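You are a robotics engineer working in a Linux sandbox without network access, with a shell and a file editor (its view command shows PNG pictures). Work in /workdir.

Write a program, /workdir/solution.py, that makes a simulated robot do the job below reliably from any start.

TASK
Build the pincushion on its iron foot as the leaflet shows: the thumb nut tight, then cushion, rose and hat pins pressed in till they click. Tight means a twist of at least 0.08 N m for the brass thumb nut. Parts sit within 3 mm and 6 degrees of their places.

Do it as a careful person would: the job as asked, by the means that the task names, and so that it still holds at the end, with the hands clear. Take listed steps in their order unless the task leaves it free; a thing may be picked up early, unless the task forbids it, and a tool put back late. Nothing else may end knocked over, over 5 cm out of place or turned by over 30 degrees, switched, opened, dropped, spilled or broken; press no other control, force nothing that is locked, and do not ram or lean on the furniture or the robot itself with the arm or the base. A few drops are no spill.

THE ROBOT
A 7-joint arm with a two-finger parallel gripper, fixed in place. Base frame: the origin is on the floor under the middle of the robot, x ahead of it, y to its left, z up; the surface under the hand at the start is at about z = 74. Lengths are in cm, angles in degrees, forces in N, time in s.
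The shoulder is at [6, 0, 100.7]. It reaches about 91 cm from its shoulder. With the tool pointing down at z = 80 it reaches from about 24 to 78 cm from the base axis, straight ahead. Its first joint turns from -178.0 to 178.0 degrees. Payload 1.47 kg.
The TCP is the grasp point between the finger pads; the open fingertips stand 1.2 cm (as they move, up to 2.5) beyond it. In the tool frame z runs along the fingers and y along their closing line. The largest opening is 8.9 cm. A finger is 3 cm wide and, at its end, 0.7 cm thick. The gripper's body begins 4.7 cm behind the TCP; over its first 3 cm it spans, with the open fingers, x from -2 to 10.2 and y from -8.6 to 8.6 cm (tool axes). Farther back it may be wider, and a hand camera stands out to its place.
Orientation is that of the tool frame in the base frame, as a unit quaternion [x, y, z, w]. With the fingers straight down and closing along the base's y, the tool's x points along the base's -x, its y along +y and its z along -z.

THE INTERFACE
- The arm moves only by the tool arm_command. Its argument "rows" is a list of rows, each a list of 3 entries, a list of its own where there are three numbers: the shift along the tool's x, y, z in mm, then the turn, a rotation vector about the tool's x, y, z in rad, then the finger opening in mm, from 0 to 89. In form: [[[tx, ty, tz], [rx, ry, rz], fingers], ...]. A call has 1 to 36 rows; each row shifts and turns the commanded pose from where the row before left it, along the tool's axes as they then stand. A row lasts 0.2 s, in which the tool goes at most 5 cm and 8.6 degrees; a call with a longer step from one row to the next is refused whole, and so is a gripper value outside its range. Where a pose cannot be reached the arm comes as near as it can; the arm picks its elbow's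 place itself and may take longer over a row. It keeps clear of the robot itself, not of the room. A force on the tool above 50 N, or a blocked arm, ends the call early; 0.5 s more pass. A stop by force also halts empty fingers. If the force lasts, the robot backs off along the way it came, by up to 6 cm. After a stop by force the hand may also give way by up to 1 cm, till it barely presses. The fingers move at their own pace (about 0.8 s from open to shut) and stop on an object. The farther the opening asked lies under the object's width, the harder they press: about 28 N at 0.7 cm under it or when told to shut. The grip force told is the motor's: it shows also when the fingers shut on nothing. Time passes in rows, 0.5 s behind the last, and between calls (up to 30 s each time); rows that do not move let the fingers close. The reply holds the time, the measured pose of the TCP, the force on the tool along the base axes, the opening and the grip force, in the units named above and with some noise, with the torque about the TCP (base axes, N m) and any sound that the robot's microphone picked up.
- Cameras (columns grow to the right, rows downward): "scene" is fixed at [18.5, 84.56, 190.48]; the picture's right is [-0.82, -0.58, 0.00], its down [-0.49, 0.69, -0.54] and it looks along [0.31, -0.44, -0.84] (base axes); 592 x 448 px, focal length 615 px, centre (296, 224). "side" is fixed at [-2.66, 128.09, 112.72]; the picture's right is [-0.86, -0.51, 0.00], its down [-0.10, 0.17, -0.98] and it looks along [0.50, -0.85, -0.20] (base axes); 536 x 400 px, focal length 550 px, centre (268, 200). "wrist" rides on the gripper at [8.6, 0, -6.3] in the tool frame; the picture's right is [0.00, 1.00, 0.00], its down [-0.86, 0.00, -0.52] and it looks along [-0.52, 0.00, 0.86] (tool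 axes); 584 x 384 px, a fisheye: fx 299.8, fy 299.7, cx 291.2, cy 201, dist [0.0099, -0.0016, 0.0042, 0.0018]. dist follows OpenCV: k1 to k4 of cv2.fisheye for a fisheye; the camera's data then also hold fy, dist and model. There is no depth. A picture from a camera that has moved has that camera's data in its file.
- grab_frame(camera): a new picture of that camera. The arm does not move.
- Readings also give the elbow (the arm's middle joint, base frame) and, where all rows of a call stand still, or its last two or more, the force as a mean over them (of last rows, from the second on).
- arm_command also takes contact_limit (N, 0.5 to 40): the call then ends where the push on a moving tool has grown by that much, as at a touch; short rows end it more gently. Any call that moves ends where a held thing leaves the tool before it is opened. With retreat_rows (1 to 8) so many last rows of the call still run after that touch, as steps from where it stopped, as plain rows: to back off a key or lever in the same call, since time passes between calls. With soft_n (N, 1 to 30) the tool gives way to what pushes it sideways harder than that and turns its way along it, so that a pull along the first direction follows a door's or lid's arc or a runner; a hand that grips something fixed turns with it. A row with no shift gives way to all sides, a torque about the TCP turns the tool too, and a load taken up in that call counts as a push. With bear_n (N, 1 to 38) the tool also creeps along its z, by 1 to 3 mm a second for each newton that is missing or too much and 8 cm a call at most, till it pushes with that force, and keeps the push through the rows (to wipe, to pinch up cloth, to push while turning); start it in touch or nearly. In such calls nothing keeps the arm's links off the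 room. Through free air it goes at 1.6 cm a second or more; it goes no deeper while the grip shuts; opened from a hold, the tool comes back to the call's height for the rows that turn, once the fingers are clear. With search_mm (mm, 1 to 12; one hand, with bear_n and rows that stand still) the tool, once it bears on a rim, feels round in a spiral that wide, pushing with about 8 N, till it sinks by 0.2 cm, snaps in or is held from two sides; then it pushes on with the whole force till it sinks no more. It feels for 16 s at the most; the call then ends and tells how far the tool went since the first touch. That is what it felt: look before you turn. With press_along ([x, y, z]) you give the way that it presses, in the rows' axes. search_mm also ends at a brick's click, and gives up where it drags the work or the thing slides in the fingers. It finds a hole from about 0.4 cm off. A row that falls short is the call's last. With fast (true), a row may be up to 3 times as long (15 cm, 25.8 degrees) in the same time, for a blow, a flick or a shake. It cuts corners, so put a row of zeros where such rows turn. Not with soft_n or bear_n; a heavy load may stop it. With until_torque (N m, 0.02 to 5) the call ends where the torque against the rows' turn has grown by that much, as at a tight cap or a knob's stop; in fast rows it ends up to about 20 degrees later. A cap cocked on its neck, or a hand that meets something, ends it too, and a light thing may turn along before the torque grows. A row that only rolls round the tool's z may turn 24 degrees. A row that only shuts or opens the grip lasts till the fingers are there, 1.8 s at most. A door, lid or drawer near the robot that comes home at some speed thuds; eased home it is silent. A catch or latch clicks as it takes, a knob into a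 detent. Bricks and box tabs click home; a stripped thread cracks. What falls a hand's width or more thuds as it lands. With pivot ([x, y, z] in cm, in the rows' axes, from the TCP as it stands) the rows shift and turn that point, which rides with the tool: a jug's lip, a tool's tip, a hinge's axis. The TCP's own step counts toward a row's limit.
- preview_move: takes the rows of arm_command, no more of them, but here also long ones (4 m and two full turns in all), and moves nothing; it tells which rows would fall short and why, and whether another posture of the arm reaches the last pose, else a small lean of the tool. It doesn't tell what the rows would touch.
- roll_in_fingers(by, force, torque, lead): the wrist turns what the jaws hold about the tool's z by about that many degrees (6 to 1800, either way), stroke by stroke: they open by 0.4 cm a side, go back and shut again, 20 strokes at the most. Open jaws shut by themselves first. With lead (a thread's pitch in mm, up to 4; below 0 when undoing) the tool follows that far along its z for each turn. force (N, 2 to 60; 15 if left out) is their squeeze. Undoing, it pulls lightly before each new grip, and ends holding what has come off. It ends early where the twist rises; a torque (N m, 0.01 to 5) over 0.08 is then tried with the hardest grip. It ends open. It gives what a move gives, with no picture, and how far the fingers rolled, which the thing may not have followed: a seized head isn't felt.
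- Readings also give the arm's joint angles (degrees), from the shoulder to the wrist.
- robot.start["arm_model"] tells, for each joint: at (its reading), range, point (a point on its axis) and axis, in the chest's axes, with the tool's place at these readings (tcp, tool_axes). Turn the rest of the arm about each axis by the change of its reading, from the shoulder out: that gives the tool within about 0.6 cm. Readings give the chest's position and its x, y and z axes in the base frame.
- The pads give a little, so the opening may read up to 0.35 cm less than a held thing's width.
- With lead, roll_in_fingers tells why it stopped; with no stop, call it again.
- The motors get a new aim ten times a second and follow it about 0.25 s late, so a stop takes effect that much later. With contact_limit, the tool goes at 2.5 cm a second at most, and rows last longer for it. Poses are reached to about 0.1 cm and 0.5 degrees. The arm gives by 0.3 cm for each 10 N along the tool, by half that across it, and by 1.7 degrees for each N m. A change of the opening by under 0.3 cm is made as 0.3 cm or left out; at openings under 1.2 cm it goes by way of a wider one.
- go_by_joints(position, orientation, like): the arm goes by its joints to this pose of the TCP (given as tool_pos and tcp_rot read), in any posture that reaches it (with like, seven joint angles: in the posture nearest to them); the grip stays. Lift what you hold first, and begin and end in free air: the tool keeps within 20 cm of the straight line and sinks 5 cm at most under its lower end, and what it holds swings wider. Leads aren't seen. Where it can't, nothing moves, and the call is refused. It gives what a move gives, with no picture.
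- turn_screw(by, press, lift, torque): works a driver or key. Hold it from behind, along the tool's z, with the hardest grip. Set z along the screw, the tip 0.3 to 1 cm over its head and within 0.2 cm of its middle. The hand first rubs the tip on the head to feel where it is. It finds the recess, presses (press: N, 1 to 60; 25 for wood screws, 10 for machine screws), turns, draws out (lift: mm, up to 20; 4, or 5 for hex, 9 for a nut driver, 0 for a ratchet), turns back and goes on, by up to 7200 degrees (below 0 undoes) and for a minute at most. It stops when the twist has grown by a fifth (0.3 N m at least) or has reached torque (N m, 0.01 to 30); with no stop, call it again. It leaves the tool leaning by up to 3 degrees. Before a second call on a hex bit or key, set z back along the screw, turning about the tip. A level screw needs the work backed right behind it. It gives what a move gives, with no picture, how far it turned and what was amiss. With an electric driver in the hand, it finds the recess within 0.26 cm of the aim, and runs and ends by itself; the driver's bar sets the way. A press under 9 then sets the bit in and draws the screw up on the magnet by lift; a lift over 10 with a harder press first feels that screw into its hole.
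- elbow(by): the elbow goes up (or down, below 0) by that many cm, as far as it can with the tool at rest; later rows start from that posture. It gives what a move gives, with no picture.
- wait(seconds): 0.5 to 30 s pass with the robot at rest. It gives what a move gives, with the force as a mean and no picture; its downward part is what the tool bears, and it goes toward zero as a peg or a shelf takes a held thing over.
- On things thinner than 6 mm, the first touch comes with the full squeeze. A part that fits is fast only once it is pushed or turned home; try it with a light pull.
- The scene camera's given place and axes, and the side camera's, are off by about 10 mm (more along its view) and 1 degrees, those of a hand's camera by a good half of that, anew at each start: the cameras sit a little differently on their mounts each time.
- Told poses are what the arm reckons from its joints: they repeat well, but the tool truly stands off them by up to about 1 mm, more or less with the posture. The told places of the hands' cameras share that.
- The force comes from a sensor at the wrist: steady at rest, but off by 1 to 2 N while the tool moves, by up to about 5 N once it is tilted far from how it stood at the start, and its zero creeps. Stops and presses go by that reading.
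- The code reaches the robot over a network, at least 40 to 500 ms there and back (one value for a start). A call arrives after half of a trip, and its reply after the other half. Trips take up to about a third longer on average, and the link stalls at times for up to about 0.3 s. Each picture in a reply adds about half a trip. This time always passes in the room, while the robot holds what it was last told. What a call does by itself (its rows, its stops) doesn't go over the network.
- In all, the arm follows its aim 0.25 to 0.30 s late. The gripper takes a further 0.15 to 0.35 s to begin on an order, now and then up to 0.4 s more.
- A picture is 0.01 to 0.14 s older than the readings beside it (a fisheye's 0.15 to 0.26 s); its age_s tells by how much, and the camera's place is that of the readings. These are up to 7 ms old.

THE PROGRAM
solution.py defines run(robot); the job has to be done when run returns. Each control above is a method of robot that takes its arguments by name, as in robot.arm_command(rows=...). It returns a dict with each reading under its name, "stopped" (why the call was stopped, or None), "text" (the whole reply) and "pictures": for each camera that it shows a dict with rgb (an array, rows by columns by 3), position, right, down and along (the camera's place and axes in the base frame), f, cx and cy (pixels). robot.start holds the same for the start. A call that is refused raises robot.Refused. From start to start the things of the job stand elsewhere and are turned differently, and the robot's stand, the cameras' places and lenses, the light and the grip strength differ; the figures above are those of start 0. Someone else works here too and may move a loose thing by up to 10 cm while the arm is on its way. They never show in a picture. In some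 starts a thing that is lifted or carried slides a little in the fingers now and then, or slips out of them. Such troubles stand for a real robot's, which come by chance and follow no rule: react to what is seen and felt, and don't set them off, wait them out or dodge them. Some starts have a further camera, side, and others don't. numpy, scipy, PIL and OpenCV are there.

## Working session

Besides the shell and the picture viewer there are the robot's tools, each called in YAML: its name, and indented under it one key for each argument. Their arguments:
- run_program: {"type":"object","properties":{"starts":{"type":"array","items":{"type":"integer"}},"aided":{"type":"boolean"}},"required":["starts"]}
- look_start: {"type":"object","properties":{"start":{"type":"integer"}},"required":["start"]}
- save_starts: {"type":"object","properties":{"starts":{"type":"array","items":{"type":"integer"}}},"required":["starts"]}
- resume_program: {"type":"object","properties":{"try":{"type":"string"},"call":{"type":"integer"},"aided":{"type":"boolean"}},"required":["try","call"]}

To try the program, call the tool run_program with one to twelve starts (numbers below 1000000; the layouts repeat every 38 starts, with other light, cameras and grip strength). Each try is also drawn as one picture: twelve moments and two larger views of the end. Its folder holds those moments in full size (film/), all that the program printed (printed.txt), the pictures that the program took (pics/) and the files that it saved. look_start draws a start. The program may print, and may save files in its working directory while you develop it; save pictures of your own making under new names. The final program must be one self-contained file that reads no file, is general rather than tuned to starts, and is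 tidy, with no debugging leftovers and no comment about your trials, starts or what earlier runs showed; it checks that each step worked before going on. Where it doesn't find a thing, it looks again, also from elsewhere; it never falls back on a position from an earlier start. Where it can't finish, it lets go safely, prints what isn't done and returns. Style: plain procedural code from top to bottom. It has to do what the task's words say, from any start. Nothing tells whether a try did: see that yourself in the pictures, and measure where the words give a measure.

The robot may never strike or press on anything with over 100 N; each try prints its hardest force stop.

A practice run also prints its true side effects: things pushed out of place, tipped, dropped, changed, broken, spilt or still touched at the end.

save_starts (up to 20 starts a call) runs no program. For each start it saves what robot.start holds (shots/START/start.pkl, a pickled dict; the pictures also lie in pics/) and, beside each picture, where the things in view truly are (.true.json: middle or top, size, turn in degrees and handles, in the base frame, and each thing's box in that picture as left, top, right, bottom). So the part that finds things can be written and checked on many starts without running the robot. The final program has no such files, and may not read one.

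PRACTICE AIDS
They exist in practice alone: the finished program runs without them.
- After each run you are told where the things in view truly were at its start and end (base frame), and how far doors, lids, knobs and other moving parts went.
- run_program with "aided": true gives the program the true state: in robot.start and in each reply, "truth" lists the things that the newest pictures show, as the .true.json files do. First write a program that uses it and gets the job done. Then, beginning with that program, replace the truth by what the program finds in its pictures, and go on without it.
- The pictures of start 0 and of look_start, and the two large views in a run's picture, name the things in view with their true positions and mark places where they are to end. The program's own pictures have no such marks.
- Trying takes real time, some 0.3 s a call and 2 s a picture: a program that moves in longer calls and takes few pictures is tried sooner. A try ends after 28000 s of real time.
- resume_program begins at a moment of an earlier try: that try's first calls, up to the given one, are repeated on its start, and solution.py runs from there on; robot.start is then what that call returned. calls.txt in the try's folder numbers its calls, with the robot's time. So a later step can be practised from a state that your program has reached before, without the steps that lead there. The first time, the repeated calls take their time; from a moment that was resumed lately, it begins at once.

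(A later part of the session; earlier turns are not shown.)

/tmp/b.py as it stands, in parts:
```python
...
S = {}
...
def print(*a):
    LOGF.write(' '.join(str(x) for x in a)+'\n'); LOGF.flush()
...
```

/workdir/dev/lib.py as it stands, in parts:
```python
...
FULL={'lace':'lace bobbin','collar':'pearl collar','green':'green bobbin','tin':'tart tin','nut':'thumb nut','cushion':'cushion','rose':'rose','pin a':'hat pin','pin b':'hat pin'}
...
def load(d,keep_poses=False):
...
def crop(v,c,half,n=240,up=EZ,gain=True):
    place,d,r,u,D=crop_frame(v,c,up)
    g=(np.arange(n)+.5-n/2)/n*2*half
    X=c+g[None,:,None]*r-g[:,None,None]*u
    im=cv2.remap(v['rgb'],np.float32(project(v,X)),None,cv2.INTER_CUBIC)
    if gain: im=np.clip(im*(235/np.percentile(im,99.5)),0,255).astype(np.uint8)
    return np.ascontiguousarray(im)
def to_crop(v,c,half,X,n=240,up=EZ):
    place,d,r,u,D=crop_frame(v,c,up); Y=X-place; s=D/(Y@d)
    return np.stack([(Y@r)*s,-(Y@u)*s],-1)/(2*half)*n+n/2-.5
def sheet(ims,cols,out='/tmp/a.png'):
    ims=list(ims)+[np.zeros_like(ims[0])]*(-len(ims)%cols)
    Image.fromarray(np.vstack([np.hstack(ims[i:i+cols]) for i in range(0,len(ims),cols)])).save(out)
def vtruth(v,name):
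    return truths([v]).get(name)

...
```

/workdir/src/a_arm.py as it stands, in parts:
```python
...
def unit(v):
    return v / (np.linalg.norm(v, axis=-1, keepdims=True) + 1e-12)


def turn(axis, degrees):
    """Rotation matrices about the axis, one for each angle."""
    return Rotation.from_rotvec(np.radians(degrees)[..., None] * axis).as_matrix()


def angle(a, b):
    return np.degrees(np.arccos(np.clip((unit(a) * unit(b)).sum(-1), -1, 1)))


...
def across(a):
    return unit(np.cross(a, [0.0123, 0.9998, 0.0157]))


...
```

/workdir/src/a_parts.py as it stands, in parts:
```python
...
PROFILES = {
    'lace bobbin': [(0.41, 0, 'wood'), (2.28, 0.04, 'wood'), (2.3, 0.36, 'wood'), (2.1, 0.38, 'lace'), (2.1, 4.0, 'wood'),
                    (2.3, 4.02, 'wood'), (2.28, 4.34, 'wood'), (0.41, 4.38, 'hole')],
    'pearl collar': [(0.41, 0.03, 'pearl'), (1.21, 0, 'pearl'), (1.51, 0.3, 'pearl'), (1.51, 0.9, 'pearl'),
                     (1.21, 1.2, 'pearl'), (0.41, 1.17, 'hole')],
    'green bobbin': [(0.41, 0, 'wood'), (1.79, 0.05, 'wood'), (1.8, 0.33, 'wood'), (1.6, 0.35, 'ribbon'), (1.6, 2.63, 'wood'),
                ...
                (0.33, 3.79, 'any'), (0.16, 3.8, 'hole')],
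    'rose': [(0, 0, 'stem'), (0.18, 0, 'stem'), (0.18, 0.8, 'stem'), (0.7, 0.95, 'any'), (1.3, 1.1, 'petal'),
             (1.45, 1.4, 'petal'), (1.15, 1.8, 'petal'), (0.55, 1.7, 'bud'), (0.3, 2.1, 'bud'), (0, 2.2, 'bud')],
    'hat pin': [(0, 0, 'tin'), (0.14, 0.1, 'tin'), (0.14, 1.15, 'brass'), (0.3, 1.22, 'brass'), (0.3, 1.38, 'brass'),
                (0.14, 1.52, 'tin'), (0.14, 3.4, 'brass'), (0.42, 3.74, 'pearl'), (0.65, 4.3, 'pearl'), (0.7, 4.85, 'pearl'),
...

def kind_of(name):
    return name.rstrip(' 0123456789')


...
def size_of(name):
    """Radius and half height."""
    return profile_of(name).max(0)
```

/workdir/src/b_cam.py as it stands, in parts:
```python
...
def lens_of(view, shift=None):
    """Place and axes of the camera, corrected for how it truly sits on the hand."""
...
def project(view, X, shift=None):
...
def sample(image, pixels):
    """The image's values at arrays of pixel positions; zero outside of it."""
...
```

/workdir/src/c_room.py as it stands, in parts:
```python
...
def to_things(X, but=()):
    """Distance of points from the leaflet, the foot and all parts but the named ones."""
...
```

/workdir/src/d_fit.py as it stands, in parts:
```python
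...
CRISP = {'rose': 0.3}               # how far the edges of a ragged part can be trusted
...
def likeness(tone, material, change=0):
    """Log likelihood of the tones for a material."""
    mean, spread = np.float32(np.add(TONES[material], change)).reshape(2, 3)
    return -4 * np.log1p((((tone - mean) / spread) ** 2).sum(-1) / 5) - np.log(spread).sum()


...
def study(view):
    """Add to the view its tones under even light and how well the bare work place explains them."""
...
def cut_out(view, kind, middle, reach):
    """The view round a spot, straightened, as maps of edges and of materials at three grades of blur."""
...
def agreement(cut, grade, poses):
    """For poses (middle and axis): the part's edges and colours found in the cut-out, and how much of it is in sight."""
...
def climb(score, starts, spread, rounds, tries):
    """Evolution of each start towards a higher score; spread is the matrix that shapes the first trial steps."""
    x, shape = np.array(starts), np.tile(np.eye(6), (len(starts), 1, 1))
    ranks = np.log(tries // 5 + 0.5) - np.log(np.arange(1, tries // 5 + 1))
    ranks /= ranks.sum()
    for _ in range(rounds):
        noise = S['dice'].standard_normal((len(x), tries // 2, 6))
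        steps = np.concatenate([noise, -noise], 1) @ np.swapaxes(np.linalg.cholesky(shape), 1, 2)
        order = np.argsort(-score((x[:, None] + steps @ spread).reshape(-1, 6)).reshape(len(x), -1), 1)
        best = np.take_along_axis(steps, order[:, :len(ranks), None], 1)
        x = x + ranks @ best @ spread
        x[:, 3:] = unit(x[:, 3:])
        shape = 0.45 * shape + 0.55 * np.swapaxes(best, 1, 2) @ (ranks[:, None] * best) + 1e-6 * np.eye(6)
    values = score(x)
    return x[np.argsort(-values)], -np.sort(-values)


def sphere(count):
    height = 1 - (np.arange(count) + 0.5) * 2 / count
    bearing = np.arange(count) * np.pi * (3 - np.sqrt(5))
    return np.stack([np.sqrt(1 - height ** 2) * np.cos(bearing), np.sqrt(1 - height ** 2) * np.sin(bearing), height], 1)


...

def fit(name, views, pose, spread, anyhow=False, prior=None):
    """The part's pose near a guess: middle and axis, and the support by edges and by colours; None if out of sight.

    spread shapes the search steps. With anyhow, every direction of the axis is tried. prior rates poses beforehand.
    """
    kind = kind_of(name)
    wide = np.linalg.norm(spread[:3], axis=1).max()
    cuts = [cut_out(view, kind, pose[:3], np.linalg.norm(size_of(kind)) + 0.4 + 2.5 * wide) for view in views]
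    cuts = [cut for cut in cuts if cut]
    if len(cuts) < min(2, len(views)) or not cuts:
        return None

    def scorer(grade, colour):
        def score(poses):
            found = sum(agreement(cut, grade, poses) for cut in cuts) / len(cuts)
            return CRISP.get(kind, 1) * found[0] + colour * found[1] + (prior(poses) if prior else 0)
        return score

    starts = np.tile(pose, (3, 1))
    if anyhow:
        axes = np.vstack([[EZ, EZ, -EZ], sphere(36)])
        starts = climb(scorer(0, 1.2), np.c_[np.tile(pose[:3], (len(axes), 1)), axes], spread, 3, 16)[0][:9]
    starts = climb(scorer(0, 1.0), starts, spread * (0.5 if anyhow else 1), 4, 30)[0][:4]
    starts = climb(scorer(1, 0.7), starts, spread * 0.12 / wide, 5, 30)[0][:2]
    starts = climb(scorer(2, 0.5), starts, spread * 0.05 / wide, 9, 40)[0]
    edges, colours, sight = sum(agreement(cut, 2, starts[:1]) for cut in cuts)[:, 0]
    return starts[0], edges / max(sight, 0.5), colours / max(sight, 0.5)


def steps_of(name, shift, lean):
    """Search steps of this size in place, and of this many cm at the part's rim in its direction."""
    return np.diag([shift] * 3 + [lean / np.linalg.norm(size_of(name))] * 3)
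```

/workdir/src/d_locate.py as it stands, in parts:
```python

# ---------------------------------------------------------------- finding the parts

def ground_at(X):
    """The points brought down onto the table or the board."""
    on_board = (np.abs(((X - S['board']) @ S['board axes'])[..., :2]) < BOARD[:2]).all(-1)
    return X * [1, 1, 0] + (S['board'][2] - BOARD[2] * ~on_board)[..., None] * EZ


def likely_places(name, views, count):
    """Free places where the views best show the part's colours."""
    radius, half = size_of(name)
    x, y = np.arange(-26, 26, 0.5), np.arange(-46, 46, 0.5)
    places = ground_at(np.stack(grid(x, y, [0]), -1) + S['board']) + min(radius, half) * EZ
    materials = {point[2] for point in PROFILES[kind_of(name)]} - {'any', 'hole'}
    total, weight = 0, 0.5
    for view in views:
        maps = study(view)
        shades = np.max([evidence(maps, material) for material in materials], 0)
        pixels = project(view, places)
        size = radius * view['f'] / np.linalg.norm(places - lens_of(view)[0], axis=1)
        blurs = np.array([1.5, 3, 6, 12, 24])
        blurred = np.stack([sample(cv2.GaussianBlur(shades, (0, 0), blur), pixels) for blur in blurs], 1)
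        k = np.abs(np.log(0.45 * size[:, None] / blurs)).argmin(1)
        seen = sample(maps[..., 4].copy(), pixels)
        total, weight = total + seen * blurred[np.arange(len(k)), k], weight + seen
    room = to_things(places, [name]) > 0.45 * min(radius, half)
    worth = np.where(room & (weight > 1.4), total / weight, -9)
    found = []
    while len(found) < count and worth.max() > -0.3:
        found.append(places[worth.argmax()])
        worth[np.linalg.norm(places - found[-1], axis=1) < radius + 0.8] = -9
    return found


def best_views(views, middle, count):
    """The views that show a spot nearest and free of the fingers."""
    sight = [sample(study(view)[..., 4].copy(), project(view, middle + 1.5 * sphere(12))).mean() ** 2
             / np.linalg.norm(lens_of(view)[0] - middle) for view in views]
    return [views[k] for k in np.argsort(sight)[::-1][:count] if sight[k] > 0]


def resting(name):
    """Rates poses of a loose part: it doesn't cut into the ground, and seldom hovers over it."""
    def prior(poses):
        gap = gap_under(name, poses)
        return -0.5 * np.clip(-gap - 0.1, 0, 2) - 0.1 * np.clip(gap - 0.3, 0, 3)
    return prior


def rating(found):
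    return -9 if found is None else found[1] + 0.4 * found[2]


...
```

```bash
cd /workdir; grep -n -A40 'brass\|turn t' runs/008_start35/dbg.txt | cut -c1-420 | tail -32; cat runs/008_start35/dbg.txt | grep -n '^in\|^slide\|bottom' | cut -c1-130 | head -16
```

```text
64:turn t 163.9 [59.52, -1.97, 91.36] F [0.9, 1.1, 4.0] T [0.03, -0.02, 0.01] w 2.48 27.7 j7 -93.6 None []
65-bottom at 87.76818791290161
66-[([59.5, -2.0, 88.8], -143.0, 0)]
67:turn t 166.1 [59.55, -1.99, 91.34] F [2.2, 1.2, 2.9] T [0.0, -0.05, -0.01] w 2.48 27.7 j7 -25.2 None []
68-bottom at 87.74818791290161
69-[([59.5, -2.0, 88.8], 148.0, 0)]
70:turn t 168.3 [59.53, -2.0, 91.31] F [2.3, 1.4, 3.0] T [-0.02, -0.02, 0.02] w 2.48 27.3 j7 43.1 None []
71-bottom at 87.71818791290161
72-[([59.5, -2.0, 88.8], 78.0, 0)]
73:turn t 170.6 [59.51, -2.01, 91.28] F [0.0, 1.1, 3.3] T [-0.02, 0.0, 0.02] w 2.48 27.5 j7 111.1 None []
74-bottom at 87.68818791290161
75-[([59.5, -2.0, 88.8], 8.0, 0)]
76-roll t 232.5 [59.52, -2.01, 90.95] F [0.1, 0.3, 0.5] T [-0.06, 0.01, 0.0] w 3.76 0.1 j7 175.7 None ['mean force: [0.1, 0.03, 0.47]', 'fingers rolled: 970.0', 'strokes: 6']
77-bottom at 87.35818791290161
78-[([59.5, -2.0, 88.4], 126.0, 0)]
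79-roll t 294.2 [59.55, -1.99, 90.68] F [0.2, -0.2, 0.4] T [0.03, 0.04, 0.0] w 3.76 0.1 j7 158.1 None ['mean force: [-0.04, -0.05, 0.45]', 'fingers rolled: 880.0', 'strokes: 6']
80-bottom at 87.08818791290162
81-[([59.5, -2.0, 88.1], -30.0, 0)]
82-roll t 317.5 [59.54, -1.99, 90.67] F [0.0, -0.1, 0.6] T [0.01, 0.01, 0.0] w 3.76 0.0 j7 -31.1 the twist at the wrist rose to the torque asked for ['mean force: [0.05, 0.04, 0.32]', 'fingers rolled: 31.0', 'strokes: 2', 'stopped: the twist at the wrist rose to the torque asked for']
83-bottom at 87.07818791290161
84-[([59.5, -2.0, 88.1], -73.0, 0)]
85-[([59.5, -2.0, 88.1], -73.0, 0)]
8:in t 20.0 [59.57, -2.01, 93.16] F [0.1, 0.0, -0.1] T [0.02, 0.0, 0.0] w 4.39 21.7 j7 -142.9 None []
9:slide t 27.3 [59.56, -1.96, 83.95] F [-0.4, -0.1, 0.7] T [0.03, 0.0, 0.01] w 4.39 21.4 j7 -142.9 stopped in row 33: the force on
11:bottom at 78.11825544497863
21:in t 62.6 [59.51, -2.01, 89.91] F [-0.2, 0.2, 0.4] T [-0.02, -0.03, 0.01] w 2.87 22.0 j7 -142.4 None []
22:slide t 63.9 [59.55, -1.98, 89.52] F [-0.1, 0.3, 0.6] T [-0.02, 0.03, 0.0] w 2.87 21.2 j7 -142.4 stopped in row 3: the force on
24:bottom at 86.80282522686535
34:in t 88.0 [59.49, -1.99, 91.27] F [0.3, -0.1, 0.1] T [-0.03, -0.04, 0.0] w 3.53 26.7 j7 -142.4 None []
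35:slide t 91.5 [59.53, -1.92, 87.66] F [0.1, -0.6, 0.9] T [0.01, -0.03, 0.0] w 3.46 27.4 j7 -141.9 stopped in row 14: the force o
37:bottom at 83.72607876391274
47:in t 124.6 [59.54, -2.04, 89.67] F [-0.3, 0.1, 0.3] T [-0.01, -0.05, 0.0] w 5.81 22.0 j7 -142.2 None []
48:slide t 126.1 [59.53, -2.03, 89.14] F [0.1, 0.5, 1.3] T [-0.02, -0.01, 0.0] w 5.81 21.9 j7 -142.2 stopped in row 4: the force o
50:bottom at 86.73632485359816
60:in t 160.4 [59.5, -1.99, 91.39] F [0.5, 0.4, 1.2] T [-0.01, 0.01, -0.01] w 2.48 27.4 j7 -161.9 stopped in row 16: the force on 
62:bottom at 87.79818791290161
65:bottom at 87.76818791290161
68:bottom at 87.74818791290161
```

```bash
cd /workdir; python3 - <<'E'
s=open('src/a_parts.py').read()
a=s.index("    'rose': [(0, 0"); b=s.index("    'hat pin': [")
s=s[:a]+"""    'rose': [(0, 0, 'stem'), (0.18, 0, 'stem'), (0.18, 0.82, 'stem'), (0.55, 0.92, 'petal stem'), (1.45, 1.05, 'petal bud'),
             (1.45, 1.25, 'petal bud'), (1.35, 1.7, 'petal bud'), (0.5, 1.85, 'bud'), (0.25, 2.15, 'bud'), (0, 2.2, 'bud')],
"""+s[b:]
s=s.replace("""

def kind_of(name):""","""
# The leaflet's order.
STEPS = ('lace bobbin', 'pearl collar', 'green bobbin', 'tart tin', 'thumb nut', 'cushion', 'rose', 'hat pin 1', 'hat pin 2')
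REVERSIBLE = ('lace bobbin', 'pearl collar', 'green bobbin')

# Width of each part between the pads, and the heights from its middle at which they bear.
GRIPS = {'lace bobbin': (4.45, [2.0]), 'pearl collar': (2.9, [0.0]), 'green bobbin': (3.52, [1.33]), 'tart tin': (5.82, [0.5]),
         'thumb nut': (2.45, [0.5, 0.15]), 'cushion': (5.78, [0.3]), 'rose': (3.0, [0.25]), 'hat pin': (1.35, [1.85])}

# Heights over the board: the rim that a part goes over or into, and its lower end when it is let go and when it is home.
SEATS = {'lace bobbin': (ROD, 3.0, 3.0), 'pearl collar': (ROD, 7.4, 7.4), 'green bobbin': (ROD, 8.6, 8.6),
         'tart tin': (ROD, 11.6, 11.6), 'thumb nut': (ROD, 11.97, 11.97), 'cushion': (14.03, 11.98, 11.9),
         'rose': (15.7, 15.25, 14.8), 'hat pin': (15.7, 14.47, 14.47)}
EYELET = 2.05                       # distance of the pins' holes from the cushion's middle


def kind_of(name):""")
open('src/a_parts.py','w').write(s)

s=open('src/d_fit.py').read()
a=s.index("def fit(name"); b=s.index("def steps_of")
s=s[:a]+'''def fit(name, views, pose, spread, anyhow=False, prior=None):
    """The part's pose near a guess, as middle and axis, and how well the views bear it out.

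    spread shapes the search steps. With anyhow, every direction of the axis is tried. prior rates poses beforehand.
    """
    kind = kind_of(name)
    wide = np.linalg.norm(spread[:3], axis=1).max()
    cuts = [cut_out(view, kind, pose[:3], np.linalg.norm(size_of(kind)) + 0.4 + 2.5 * wide) for view in views]
    cuts = [cut for cut in cuts if cut]
    if len(cuts) < max(1, min(2, len(views))):
        return pose, -1.0

    def scorer(grade, colour):
        def score(poses):
            found = sum(agreement(cut, grade, poses) for cut in cuts) / len(cuts)
            return CRISP.get(kind, 1) * found[0] + colour * found[1] + (prior(poses) if prior else 0)
        return score

    starts = np.tile(pose, (3, 1))
    if anyhow:
        axes = np.vstack([[EZ, EZ, -EZ], sphere(36)])
        starts = climb(scorer(0, 1.2), np.c_[np.tile(pose[:3], (len(axes), 1)), axes], spread, 3, 16)[:14]
    starts = climb(scorer(0, 1.0), starts, spread * (0.5 if anyhow else 1), 4, 30)[:8]
    starts = climb(scorer(1, 0.7), starts, spread * 0.12 / wide, 5, 30)[:3]
    starts = climb(scorer(2, 0.5), starts, spread * 0.05 / wide, 9, 40)
    edges, colours, sight = sum(agreement(cut, 2, starts[:1]) for cut in cuts)[:, 0]
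    return starts[0], (CRISP.get(kind, 1) * edges + 0.4 * colours) / max(sight, 0.7 * len(cuts))


'''+s[b:]
s=s.replace("""    values = score(x)
    return x[np.argsort(-values)], -np.sort(-values)""","""    return x[np.argsort(-score(x))]""")
s=s.replace('''"""Evolution of each start towards a higher score; spread is the matrix that shapes the first trial steps."""''','''"""The starts evolved towards a higher score, the best first; spread shapes the first trial steps."""''')
open('src/d_fit.py','w').write(s)

s=open('src/d_locate.py').read()
a=s.index("def rating(")
s=s[:a]+'''def stubs():
    """Where the middle of a pin would be in each of the board's holders."""
    return S['board'] + np.c_[HOLDERS, [0.3 + size_of('hat pin')[1]] * len(HOLDERS)] @ S['board axes'].T


def measure(name, views, middle):
    """The pose of a loose part near this place, and its support."""
    if kind_of(name) == 'hat pin' and np.linalg.norm(stubs() - middle, axis=1).min() < 1:
        return fit(name, views, np.r_[middle, EZ], steps_of(name, 0.15, 0.05))
    pose, support = fit(name, views, np.r_[middle, EZ], steps_of(name, 0.5, 0.45), True, resting(name))
    if name not in REVERSIBLE:
        flipped = fit(name, views, pose * [1, 1, 1, -1, -1, -1], steps_of(name, 0.3, 0.3), False, resting(name))
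        pose, support = max((pose, support), flipped, key=lambda found: found[1])
    standing = np.r_[ground_at(pose[:3]) + size_of(name)[1] * EZ, EZ]
    upright = fit(name, views, standing, np.diag([0.25, 0.25, 0, 0, 0, 0]))
    upright = fit(name, views, upright[0], np.diag([0.1, 0.1, 0.1, 0, 0, 0]))
    if upright[1] > 0.93 * support and abs(upright[0][2] - standing[2]) < 0.2:
        return upright
    return pose, support


def is_there(name, support):
    return support > SUPPORT[kind_of(name)]


def search(name, views):
    """Find a loose part anywhere in the views and note its pose; True if it is there."""
    S['poses'].pop(name, None)
    for places in [stubs()] * (kind_of(name) == 'hat pin') + [likely_places(name, views, 5)]:
        fits = [measure(name, best_views(views, place, 4), place) for place in places if to_things(place) > 0.2]
        fits = [found for found in fits if to_things(found[0][:3]) > 0 and is_there(name, 1.5 * found[1])]
        if fits:
            S['poses'][name] = np.split(max(fits, key=lambda found: found[1])[0], 2)
            return True
    return False


def take_stock(views):
    """Find all loose parts anew, the most striking ones first."""
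    order = ('cushion', 'lace bobbin', 'tart tin', 'green bobbin', 'thumb nut', 'pearl collar', 'rose', 'hat pin 1', 'hat pin 2')
    loose = [name for name in order if name not in S['done']]
    for name in loose:
        S['poses'].pop(name, None)
    for name in loose:
        search(name, views)

'''
s=s.replace("materials = {point[2] for point in PROFILES[kind_of(name)]} - {'any', 'hole'}","materials = {one for point in PROFILES[kind_of(name)] for one in point[2].split()} - {'any', 'hole'}")
s=s.replace("""# ---------------------------------------------------------------- finding the parts
""","""# ---------------------------------------------------------------- finding the parts

# The support from which on a part counts as seen in close views.
SUPPORT = {'lace bobbin': 0.3, 'pearl collar': 0.3, 'green bobbin': 0.25, 'tart tin': 0.4, 'thumb nut': 0.25,
           'cushion': 0.35, 'rose': 0.12, 'hat pin': 0.15}

""")
open('src/d_locate.py','w').write(s)
E
cat > dev/evalm.py <<'E'
exec(open('/workdir/dev/lib.py').read())
import time
from multiprocessing import Pool
cv2.setNumThreads(1)
names=['lace','collar','green','tin','nut','cushion','rose','pin a']
def job(d):
    V=load(d); out=[]
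    for n in names:
        W=[v for v in V if v['tag']==n]; 
        if not W: continue
        t=vtruth(W[-1],n); c=np.array(t['centre']); kind=FULL[n]; t0=time.time()
        pose,s=measure(kind,W,c+S['dice'].normal(0,.2,3)); t1=time.time()-t0
        off=c+[0,4.5,0]; s0=measure(kind,W,off)[1] if n!='pin a' else 0
        one=[fit(kind,[v],pose,steps_of(kind,.15,.02))[1] for v in W]
        out.append((n,pose,c,t['tilt'],s,t1,s0,min(one)))
    return out
if __name__=='__main__':
    with Pool(2) as P: R=sum(P.map(job,sorted(glob.glob(sys.argv[1]))),[])
    for n in names:
        X=[r for r in R if r[0]==n]
        E_=np.array([r[1][:3]-r[2] for r in X])
        print(f'{n:8s} bias',np.median(E_,0),'max',abs(E_).max(0),' '.join('%d/%d'%(angle(r[1][3:],EZ),r[3]) for r in X),'t %.1f'%np.mean([r[5] for r in X]))
        print('    s',np.array([r[4] for r in X]),'\n  off',np.array([r[6] for r in X]),'\n  one',np.array([r[7] for r in X]))
E
time python3 dev/evalm.py 'runs/01[23]_*'
```

```text
lace     bias [ 0.04 -0.01 -0.05] max [0.15 0.23 0.1 ] 89/90 0/0 0/0 0/0 21/22 122/58 0/0 0/0 0/0 0/0 0/0 0/0 0/0 0/0 t 1.2
    s [0.71 0.74 0.76 0.84 0.76 0.58 0.77 0.79 0.78 0.74 0.82 0.71 0.78 0.73] 
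  off [0.41 0.74 0.76 0.84 0.53 0.33 0.77 0.79 0.78 0.73 0.82 0.71 0.78 0.73] 
  one [0.68 0.74 0.76 0.81 0.76 0.48 0.82 0.83 0.82 0.74 0.8  0.73 0.8  0.77]
collar   bias [ 0.02 -0.   -0.03] max [0.18 0.22 0.07] 0/0 0/0 0/0 0/0 0/0 0/0 0/0 0/0 137/41 0/0 0/0 0/0 0/0 0/0 t 1.0
    s [0.63 0.77 0.68 0.77 0.74 0.73 0.76 0.73 0.64 0.78 0.74 0.67 0.71 0.71] 
  off [ 0.63  0.77  0.69  0.77  0.74  0.73  0.76  0.73  0.08 -0.24  0.75  0.68  0.7   0.  ] 
  one [0.61 0.61 0.72 0.78 0.74 0.77 0.71 0.75 0.49 0.72 0.6  0.65 0.57 0.7 ]
green    bias [ 0.04 -0.01 -0.04] max [0.15 0.21 0.1 ] 0/0 0/0 0/0 20/22 0/0 0/0 89/90 24/25 0/0 0/0 0/0 0/0 0/0 89/90 t 1.1
    s [0.9  0.85 0.84 0.77 0.86 0.86 0.45 0.65 0.79 0.8  0.91 0.83 0.8  0.42] 
  off [0.9  0.85 0.84 0.31 0.86 0.87 0.17 0.27 0.79 0.79 0.91 0.82 0.8  0.06] 
  one [0.93 0.95 0.86 0.73 0.85 0.9  0.45 0.52 0.84 0.83 0.95 0.85 0.83 0.42]
tin      bias [ 0.04  0.03 -0.04] max [0.16 0.21 0.1 ] 0/0 0/0 0/0 0/0 0/0 0/0 0/0 0/0 0/0 0/0 0/0 0/0 0/0 0/0 t 1.2
    s [0.92 0.9  0.84 0.98 1.01 0.79 0.94 0.94 0.96 0.91 0.96 0.78 0.87 0.86] 
  off [0.92 0.9  0.85 0.97 1.   0.8  0.94 0.94 0.96 0.91 0.96 0.78 0.87 0.86] 
  one [0.88 0.9  0.88 0.86 0.99 0.84 0.79 0.93 0.91 0.82 0.89 0.82 0.83 0.8 ]
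nut      bias [ 0.03  0.02 -0.02] max [0.13 0.22 0.14] 0/0 0/0 179/180 0/0 0/0 0/0 0/0 0/0 0/0 66/70 89/90 178/180 0/0 71/70 t 1.1
    s [0.76 0.75 0.73 0.82 0.76 0.75 0.77 0.77 0.75 0.62 0.65 0.75 0.73 0.64] 
  off [ 0.76  0.75  0.3  -0.17  0.76 -0.2  -0.25 -0.21 -0.21 -0.1   0.29 -0.26 -0.2  -0.19] 
  one [0.71 0.84 0.8  0.85 0.71 0.79 0.79 0.82 0.78 0.53 0.63 0.76 0.77 0.55]
cushion  bias [ 0.04 -0.03 -0.05] max [0.16 0.19 0.1 ] 0/0 0/0 0/0 25/26 19/19 0/0 0/0 27/28 0/0 0/0 0/0 0/0 22/23 0/0 t 1.4
    s [0.74 0.72 0.68 0.68 0.69 0.68 0.67 0.68 0.68 0.69 0.71 0.66 0.68 0.63] 
  off [0.74 0.72 0.68 0.49 0.53 0.68 0.67 0.36 0.67 0.69 0.72 0.66 0.48 0.64] 
  one [0.77 0.77 0.71 0.71 0.76 0.69 0.71 0.71 0.72 0.71 0.73 0.68 0.71 0.66]
rose     bias [ 0.06  0.03 -0.09] max [0.15 0.19 0.16] 38/38 0/0 0/0 11/0 0/0 37/39 0/0 0/0 0/0 37/34 0/0 0/0 159/158 0/0 t 1.2
    s [0.28 0.33 0.37 0.3  0.33 0.3  0.35 0.38 0.37 0.35 0.28 0.34 0.21 0.29] 
  off [0.24 0.33 0.36 0.29 0.33 0.25 0.35 0.38 0.36 0.26 0.27 0.34 0.05 0.28] 
  one [0.23 0.38 0.39 0.31 0.45 0.25 0.47 0.44 0.42 0.28 0.3  0.35 0.19 0.29]
pin a    bias [ 0.03  0.01 -0.05] max [0.14 0.15 0.1 ] 0/0 0/0 0/0 0/0 0/0 0/0 0/0 0/0 0/0 0/0 0/0 0/0 0/0 0/0 t 0.6
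    s [0.39 0.31 0.37 0.4  0.41 0.36 0.32 0.37 0.42 0.34 0.38 0.34 0.33 0.34] 
  off [0 0 0 0 0 0 0 0 0 0 0 0 0 0] 
  one [0.33 0.35 0.36 0.37 0.39 0.36 0.23 0.37 0.43 0.33 0.4  0.37 0.33 0.29]
real	2m2.222s
user	3m32.193s
sys	0m1.221s
```

```bash
cd /workdir; python3 - <<'E'
s=open('src/a_parts.py').read()
a=s.index("    'rose': [(0, 0"); b=s.index("    'hat pin': [")
s=s[:a]+"""    'rose': [(0, 0, 'stem'), (0.18, 0, 'stem'), (0.18, 0.8, 'stem'), (0.55, 0.87, 'petal stem'), (1.45, 0.98, 'petal bud'),
             (1.45, 1.18, 'petal bud'), (1.35, 1.62, 'petal bud'), (0.5, 1.78, 'bud'), (0.25, 2.1, 'bud'), (0, 2.2, 'bud')],
"""+s[b:]
open('src/a_parts.py','w').write(s)
s=open('src/d_locate.py').read()
a=s.index("SUPPORT = {"); b=s.index("def ground_at")
s=s[:a]+"""SUPPORT = {'lace bobbin': 0.42, 'pearl collar': 0.4, 'green bobbin': 0.32, 'tart tin': 0.55, 'thumb nut': 0.4,
           'cushion': 0.48, 'rose': 0.14, 'hat pin': 0.19}


"""+s[b:]
s=s.replace("""    if upright[1] > 0.93 * support and abs(upright[0][2] - standing[2]) < 0.2:
""","""    alike = upright[1] > 0.93 * support or (name == 'rose' and angle(pose[3:], EZ) < 20)
    if alike and abs(upright[0][2] - standing[2]) < 0.2:
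""")
a=s.index("def is_there("); b=s.index("def take_stock")
s=s[:a]+'''def is_there(name, support):
    return support > SUPPORT[kind_of(name)]


def search(name, views):
    """Note the likeliest pose of a loose part anywhere in the views, apart from places already found empty."""
    def is_new(place):
        return to_things(place) > 0 and all(np.linalg.norm(place - empty) > 1.5 for empty in S['empty'])

    S['poses'].pop(name, None)
    for places in [stubs()] * (kind_of(name) == 'hat pin') + [likely_places(name, views, 5)]:
        fits = [measure(name, best_views(views, place, 4), place) for place in places if is_new(place)]
        fits = [found for found in fits if is_new(found[0][:3]) and is_there(name, 2.2 * found[1])]
        if fits:
            S['poses'][name] = np.split(max(fits, key=lambda found: found[1])[0], 2)
            return


'''+s[b:]
s+='''
def find_eyelets(views, middle, axis):
    """The direction from the cushion's middle to one of the pins' holes; None if the views don't show it."""
    top = middle + size_of('cushion')[1] * axis
    bearings = np.arange(0, 360, 1.0)
    spokes = turn(axis, bearings) @ across(axis)
    ring = turn(axis, np.arange(0, 360, 30.0)) @ across(axis)
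    contrast = np.zeros(len(bearings))
    for view in views:
        if angle(lens_of(view)[0] - top, axis) < 68:
            centres = top + EYELET * spokes[:, None]
            tone = study(view)[..., :3].copy()
            inside, outside = [likeness(sample(tone, project(view, centres + r * ring)), 'velvet') for r in (0.2, 0.5)]
            light = [sample(tone, project(view, centres + r * ring))[..., 0].mean(1) for r in (0.1, 0.5)]
            seen = sample(study(view)[..., 4].copy(), project(view, centres + 0.5 * ring)).min(1) > 0.99
            contrast += seen * (light[1] - light[0])
    contrast = contrast + np.roll(contrast, 180)
    k = contrast.argmax()
    near = (k + np.arange(-8, 9)) % 360
    weights = np.maximum(contrast[near] - 0.5 * contrast[k], 0)
    return unit(weights @ spokes[near]), contrast

'''
open('src/d_locate.py','w').write(s)
E
cat > /tmp/l.py <<'E'
exec(open('/workdir/dev/lib.py').read())
ims=[]
for d in sorted(glob.glob('runs/01[23]_*')):
    V=load(d); W=[v for v in V if v['tag']=='cushion']; t=vtruth(W[0],'cushion'); c=np.array(t['centre'])
    pose,s=measure('cushion',W,c); a=unit(pose[3:]); out=[]
    for X in [W]+[[v] for v in W]:
        e,con=find_eyelets(X,pose[:3],a); out.append('%.0f(%.2f)'%((np.degrees(np.arctan2(e[1],e[0]))-t['yaw']+45)%180-45,con.max()/len(X)))
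    print(d,t['tilt'],out)
    e,con=find_eyelets(W,pose[:3],a); top=pose[:3]+1.9*a
    im=crop(W[0],top,3.2,n=220)
    for u in to_crop(W[0],top,3.2,top+np.array([[-2.05],[0],[2.05]])*e,220): cv2.circle(im,tuple(np.int32(np.round(u*4))),4,(0,255,255),-1,cv2.LINE_AA,2)
    ims.append(im)
sheet(ims,7)
E
python3 /tmp/l.py
```

```text
runs/012_start43 0 ['-0(1.88)', '-0(2.34)', '-0(1.93)', '-0(0.73)', '-0(2.53)']
runs/012_start63 0 ['-0(2.23)', '0(2.69)', '-0(1.71)', '0(2.14)', '-0(2.40)']
runs/013_start40 0 ['-0(1.73)', '-0(1.80)', '0(1.60)', '0(1.97)', '-0(1.57)']
runs/013_start41 26 ['1(2.17)', '0(2.02)', '0(2.11)', '1(2.45)', '1(2.16)']
runs/013_start42 19 ['0(1.86)', '1(2.24)', '0(2.25)', '-1(0.60)', '1(2.49)']
runs/013_start47 0 ['-0(1.64)', '0(1.54)', '-1(1.25)', '-0(1.68)', '0(2.11)']
runs/013_start49 0 ['-0(1.57)', '-1(1.51)', '0(0.85)', '-0(1.96)', '-0(1.98)']
runs/013_start50 28 ['0(1.81)', '0(0.92)', '1(1.94)', '-0(2.72)', '-0(1.66)']
runs/013_start53 0 ['-0(1.89)', '-0(2.40)', '-1(1.08)', '-0(2.00)', '-1(2.13)']
runs/013_start54 0 ['-0(1.61)', '0(2.20)', '-0(0.42)', '0(1.80)', '-0(2.06)']
runs/013_start58 0 ['0(2.24)', '0(2.39)', '1(1.71)', '0(2.05)', '0(2.80)']
runs/013_start60 0 ['-0(1.60)', '-0(2.01)', '-0(1.25)', '-0(1.31)', '-1(1.86)']
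runs/013_start72 23 ['-0(1.26)', '0(0.36)', '-0(1.91)', '-1(1.85)', '-0(0.94)']
runs/013_start74 0 ['-0(1.43)', '-0(1.34)', '0(1.12)', '0(1.55)', '-0(1.72)']
```

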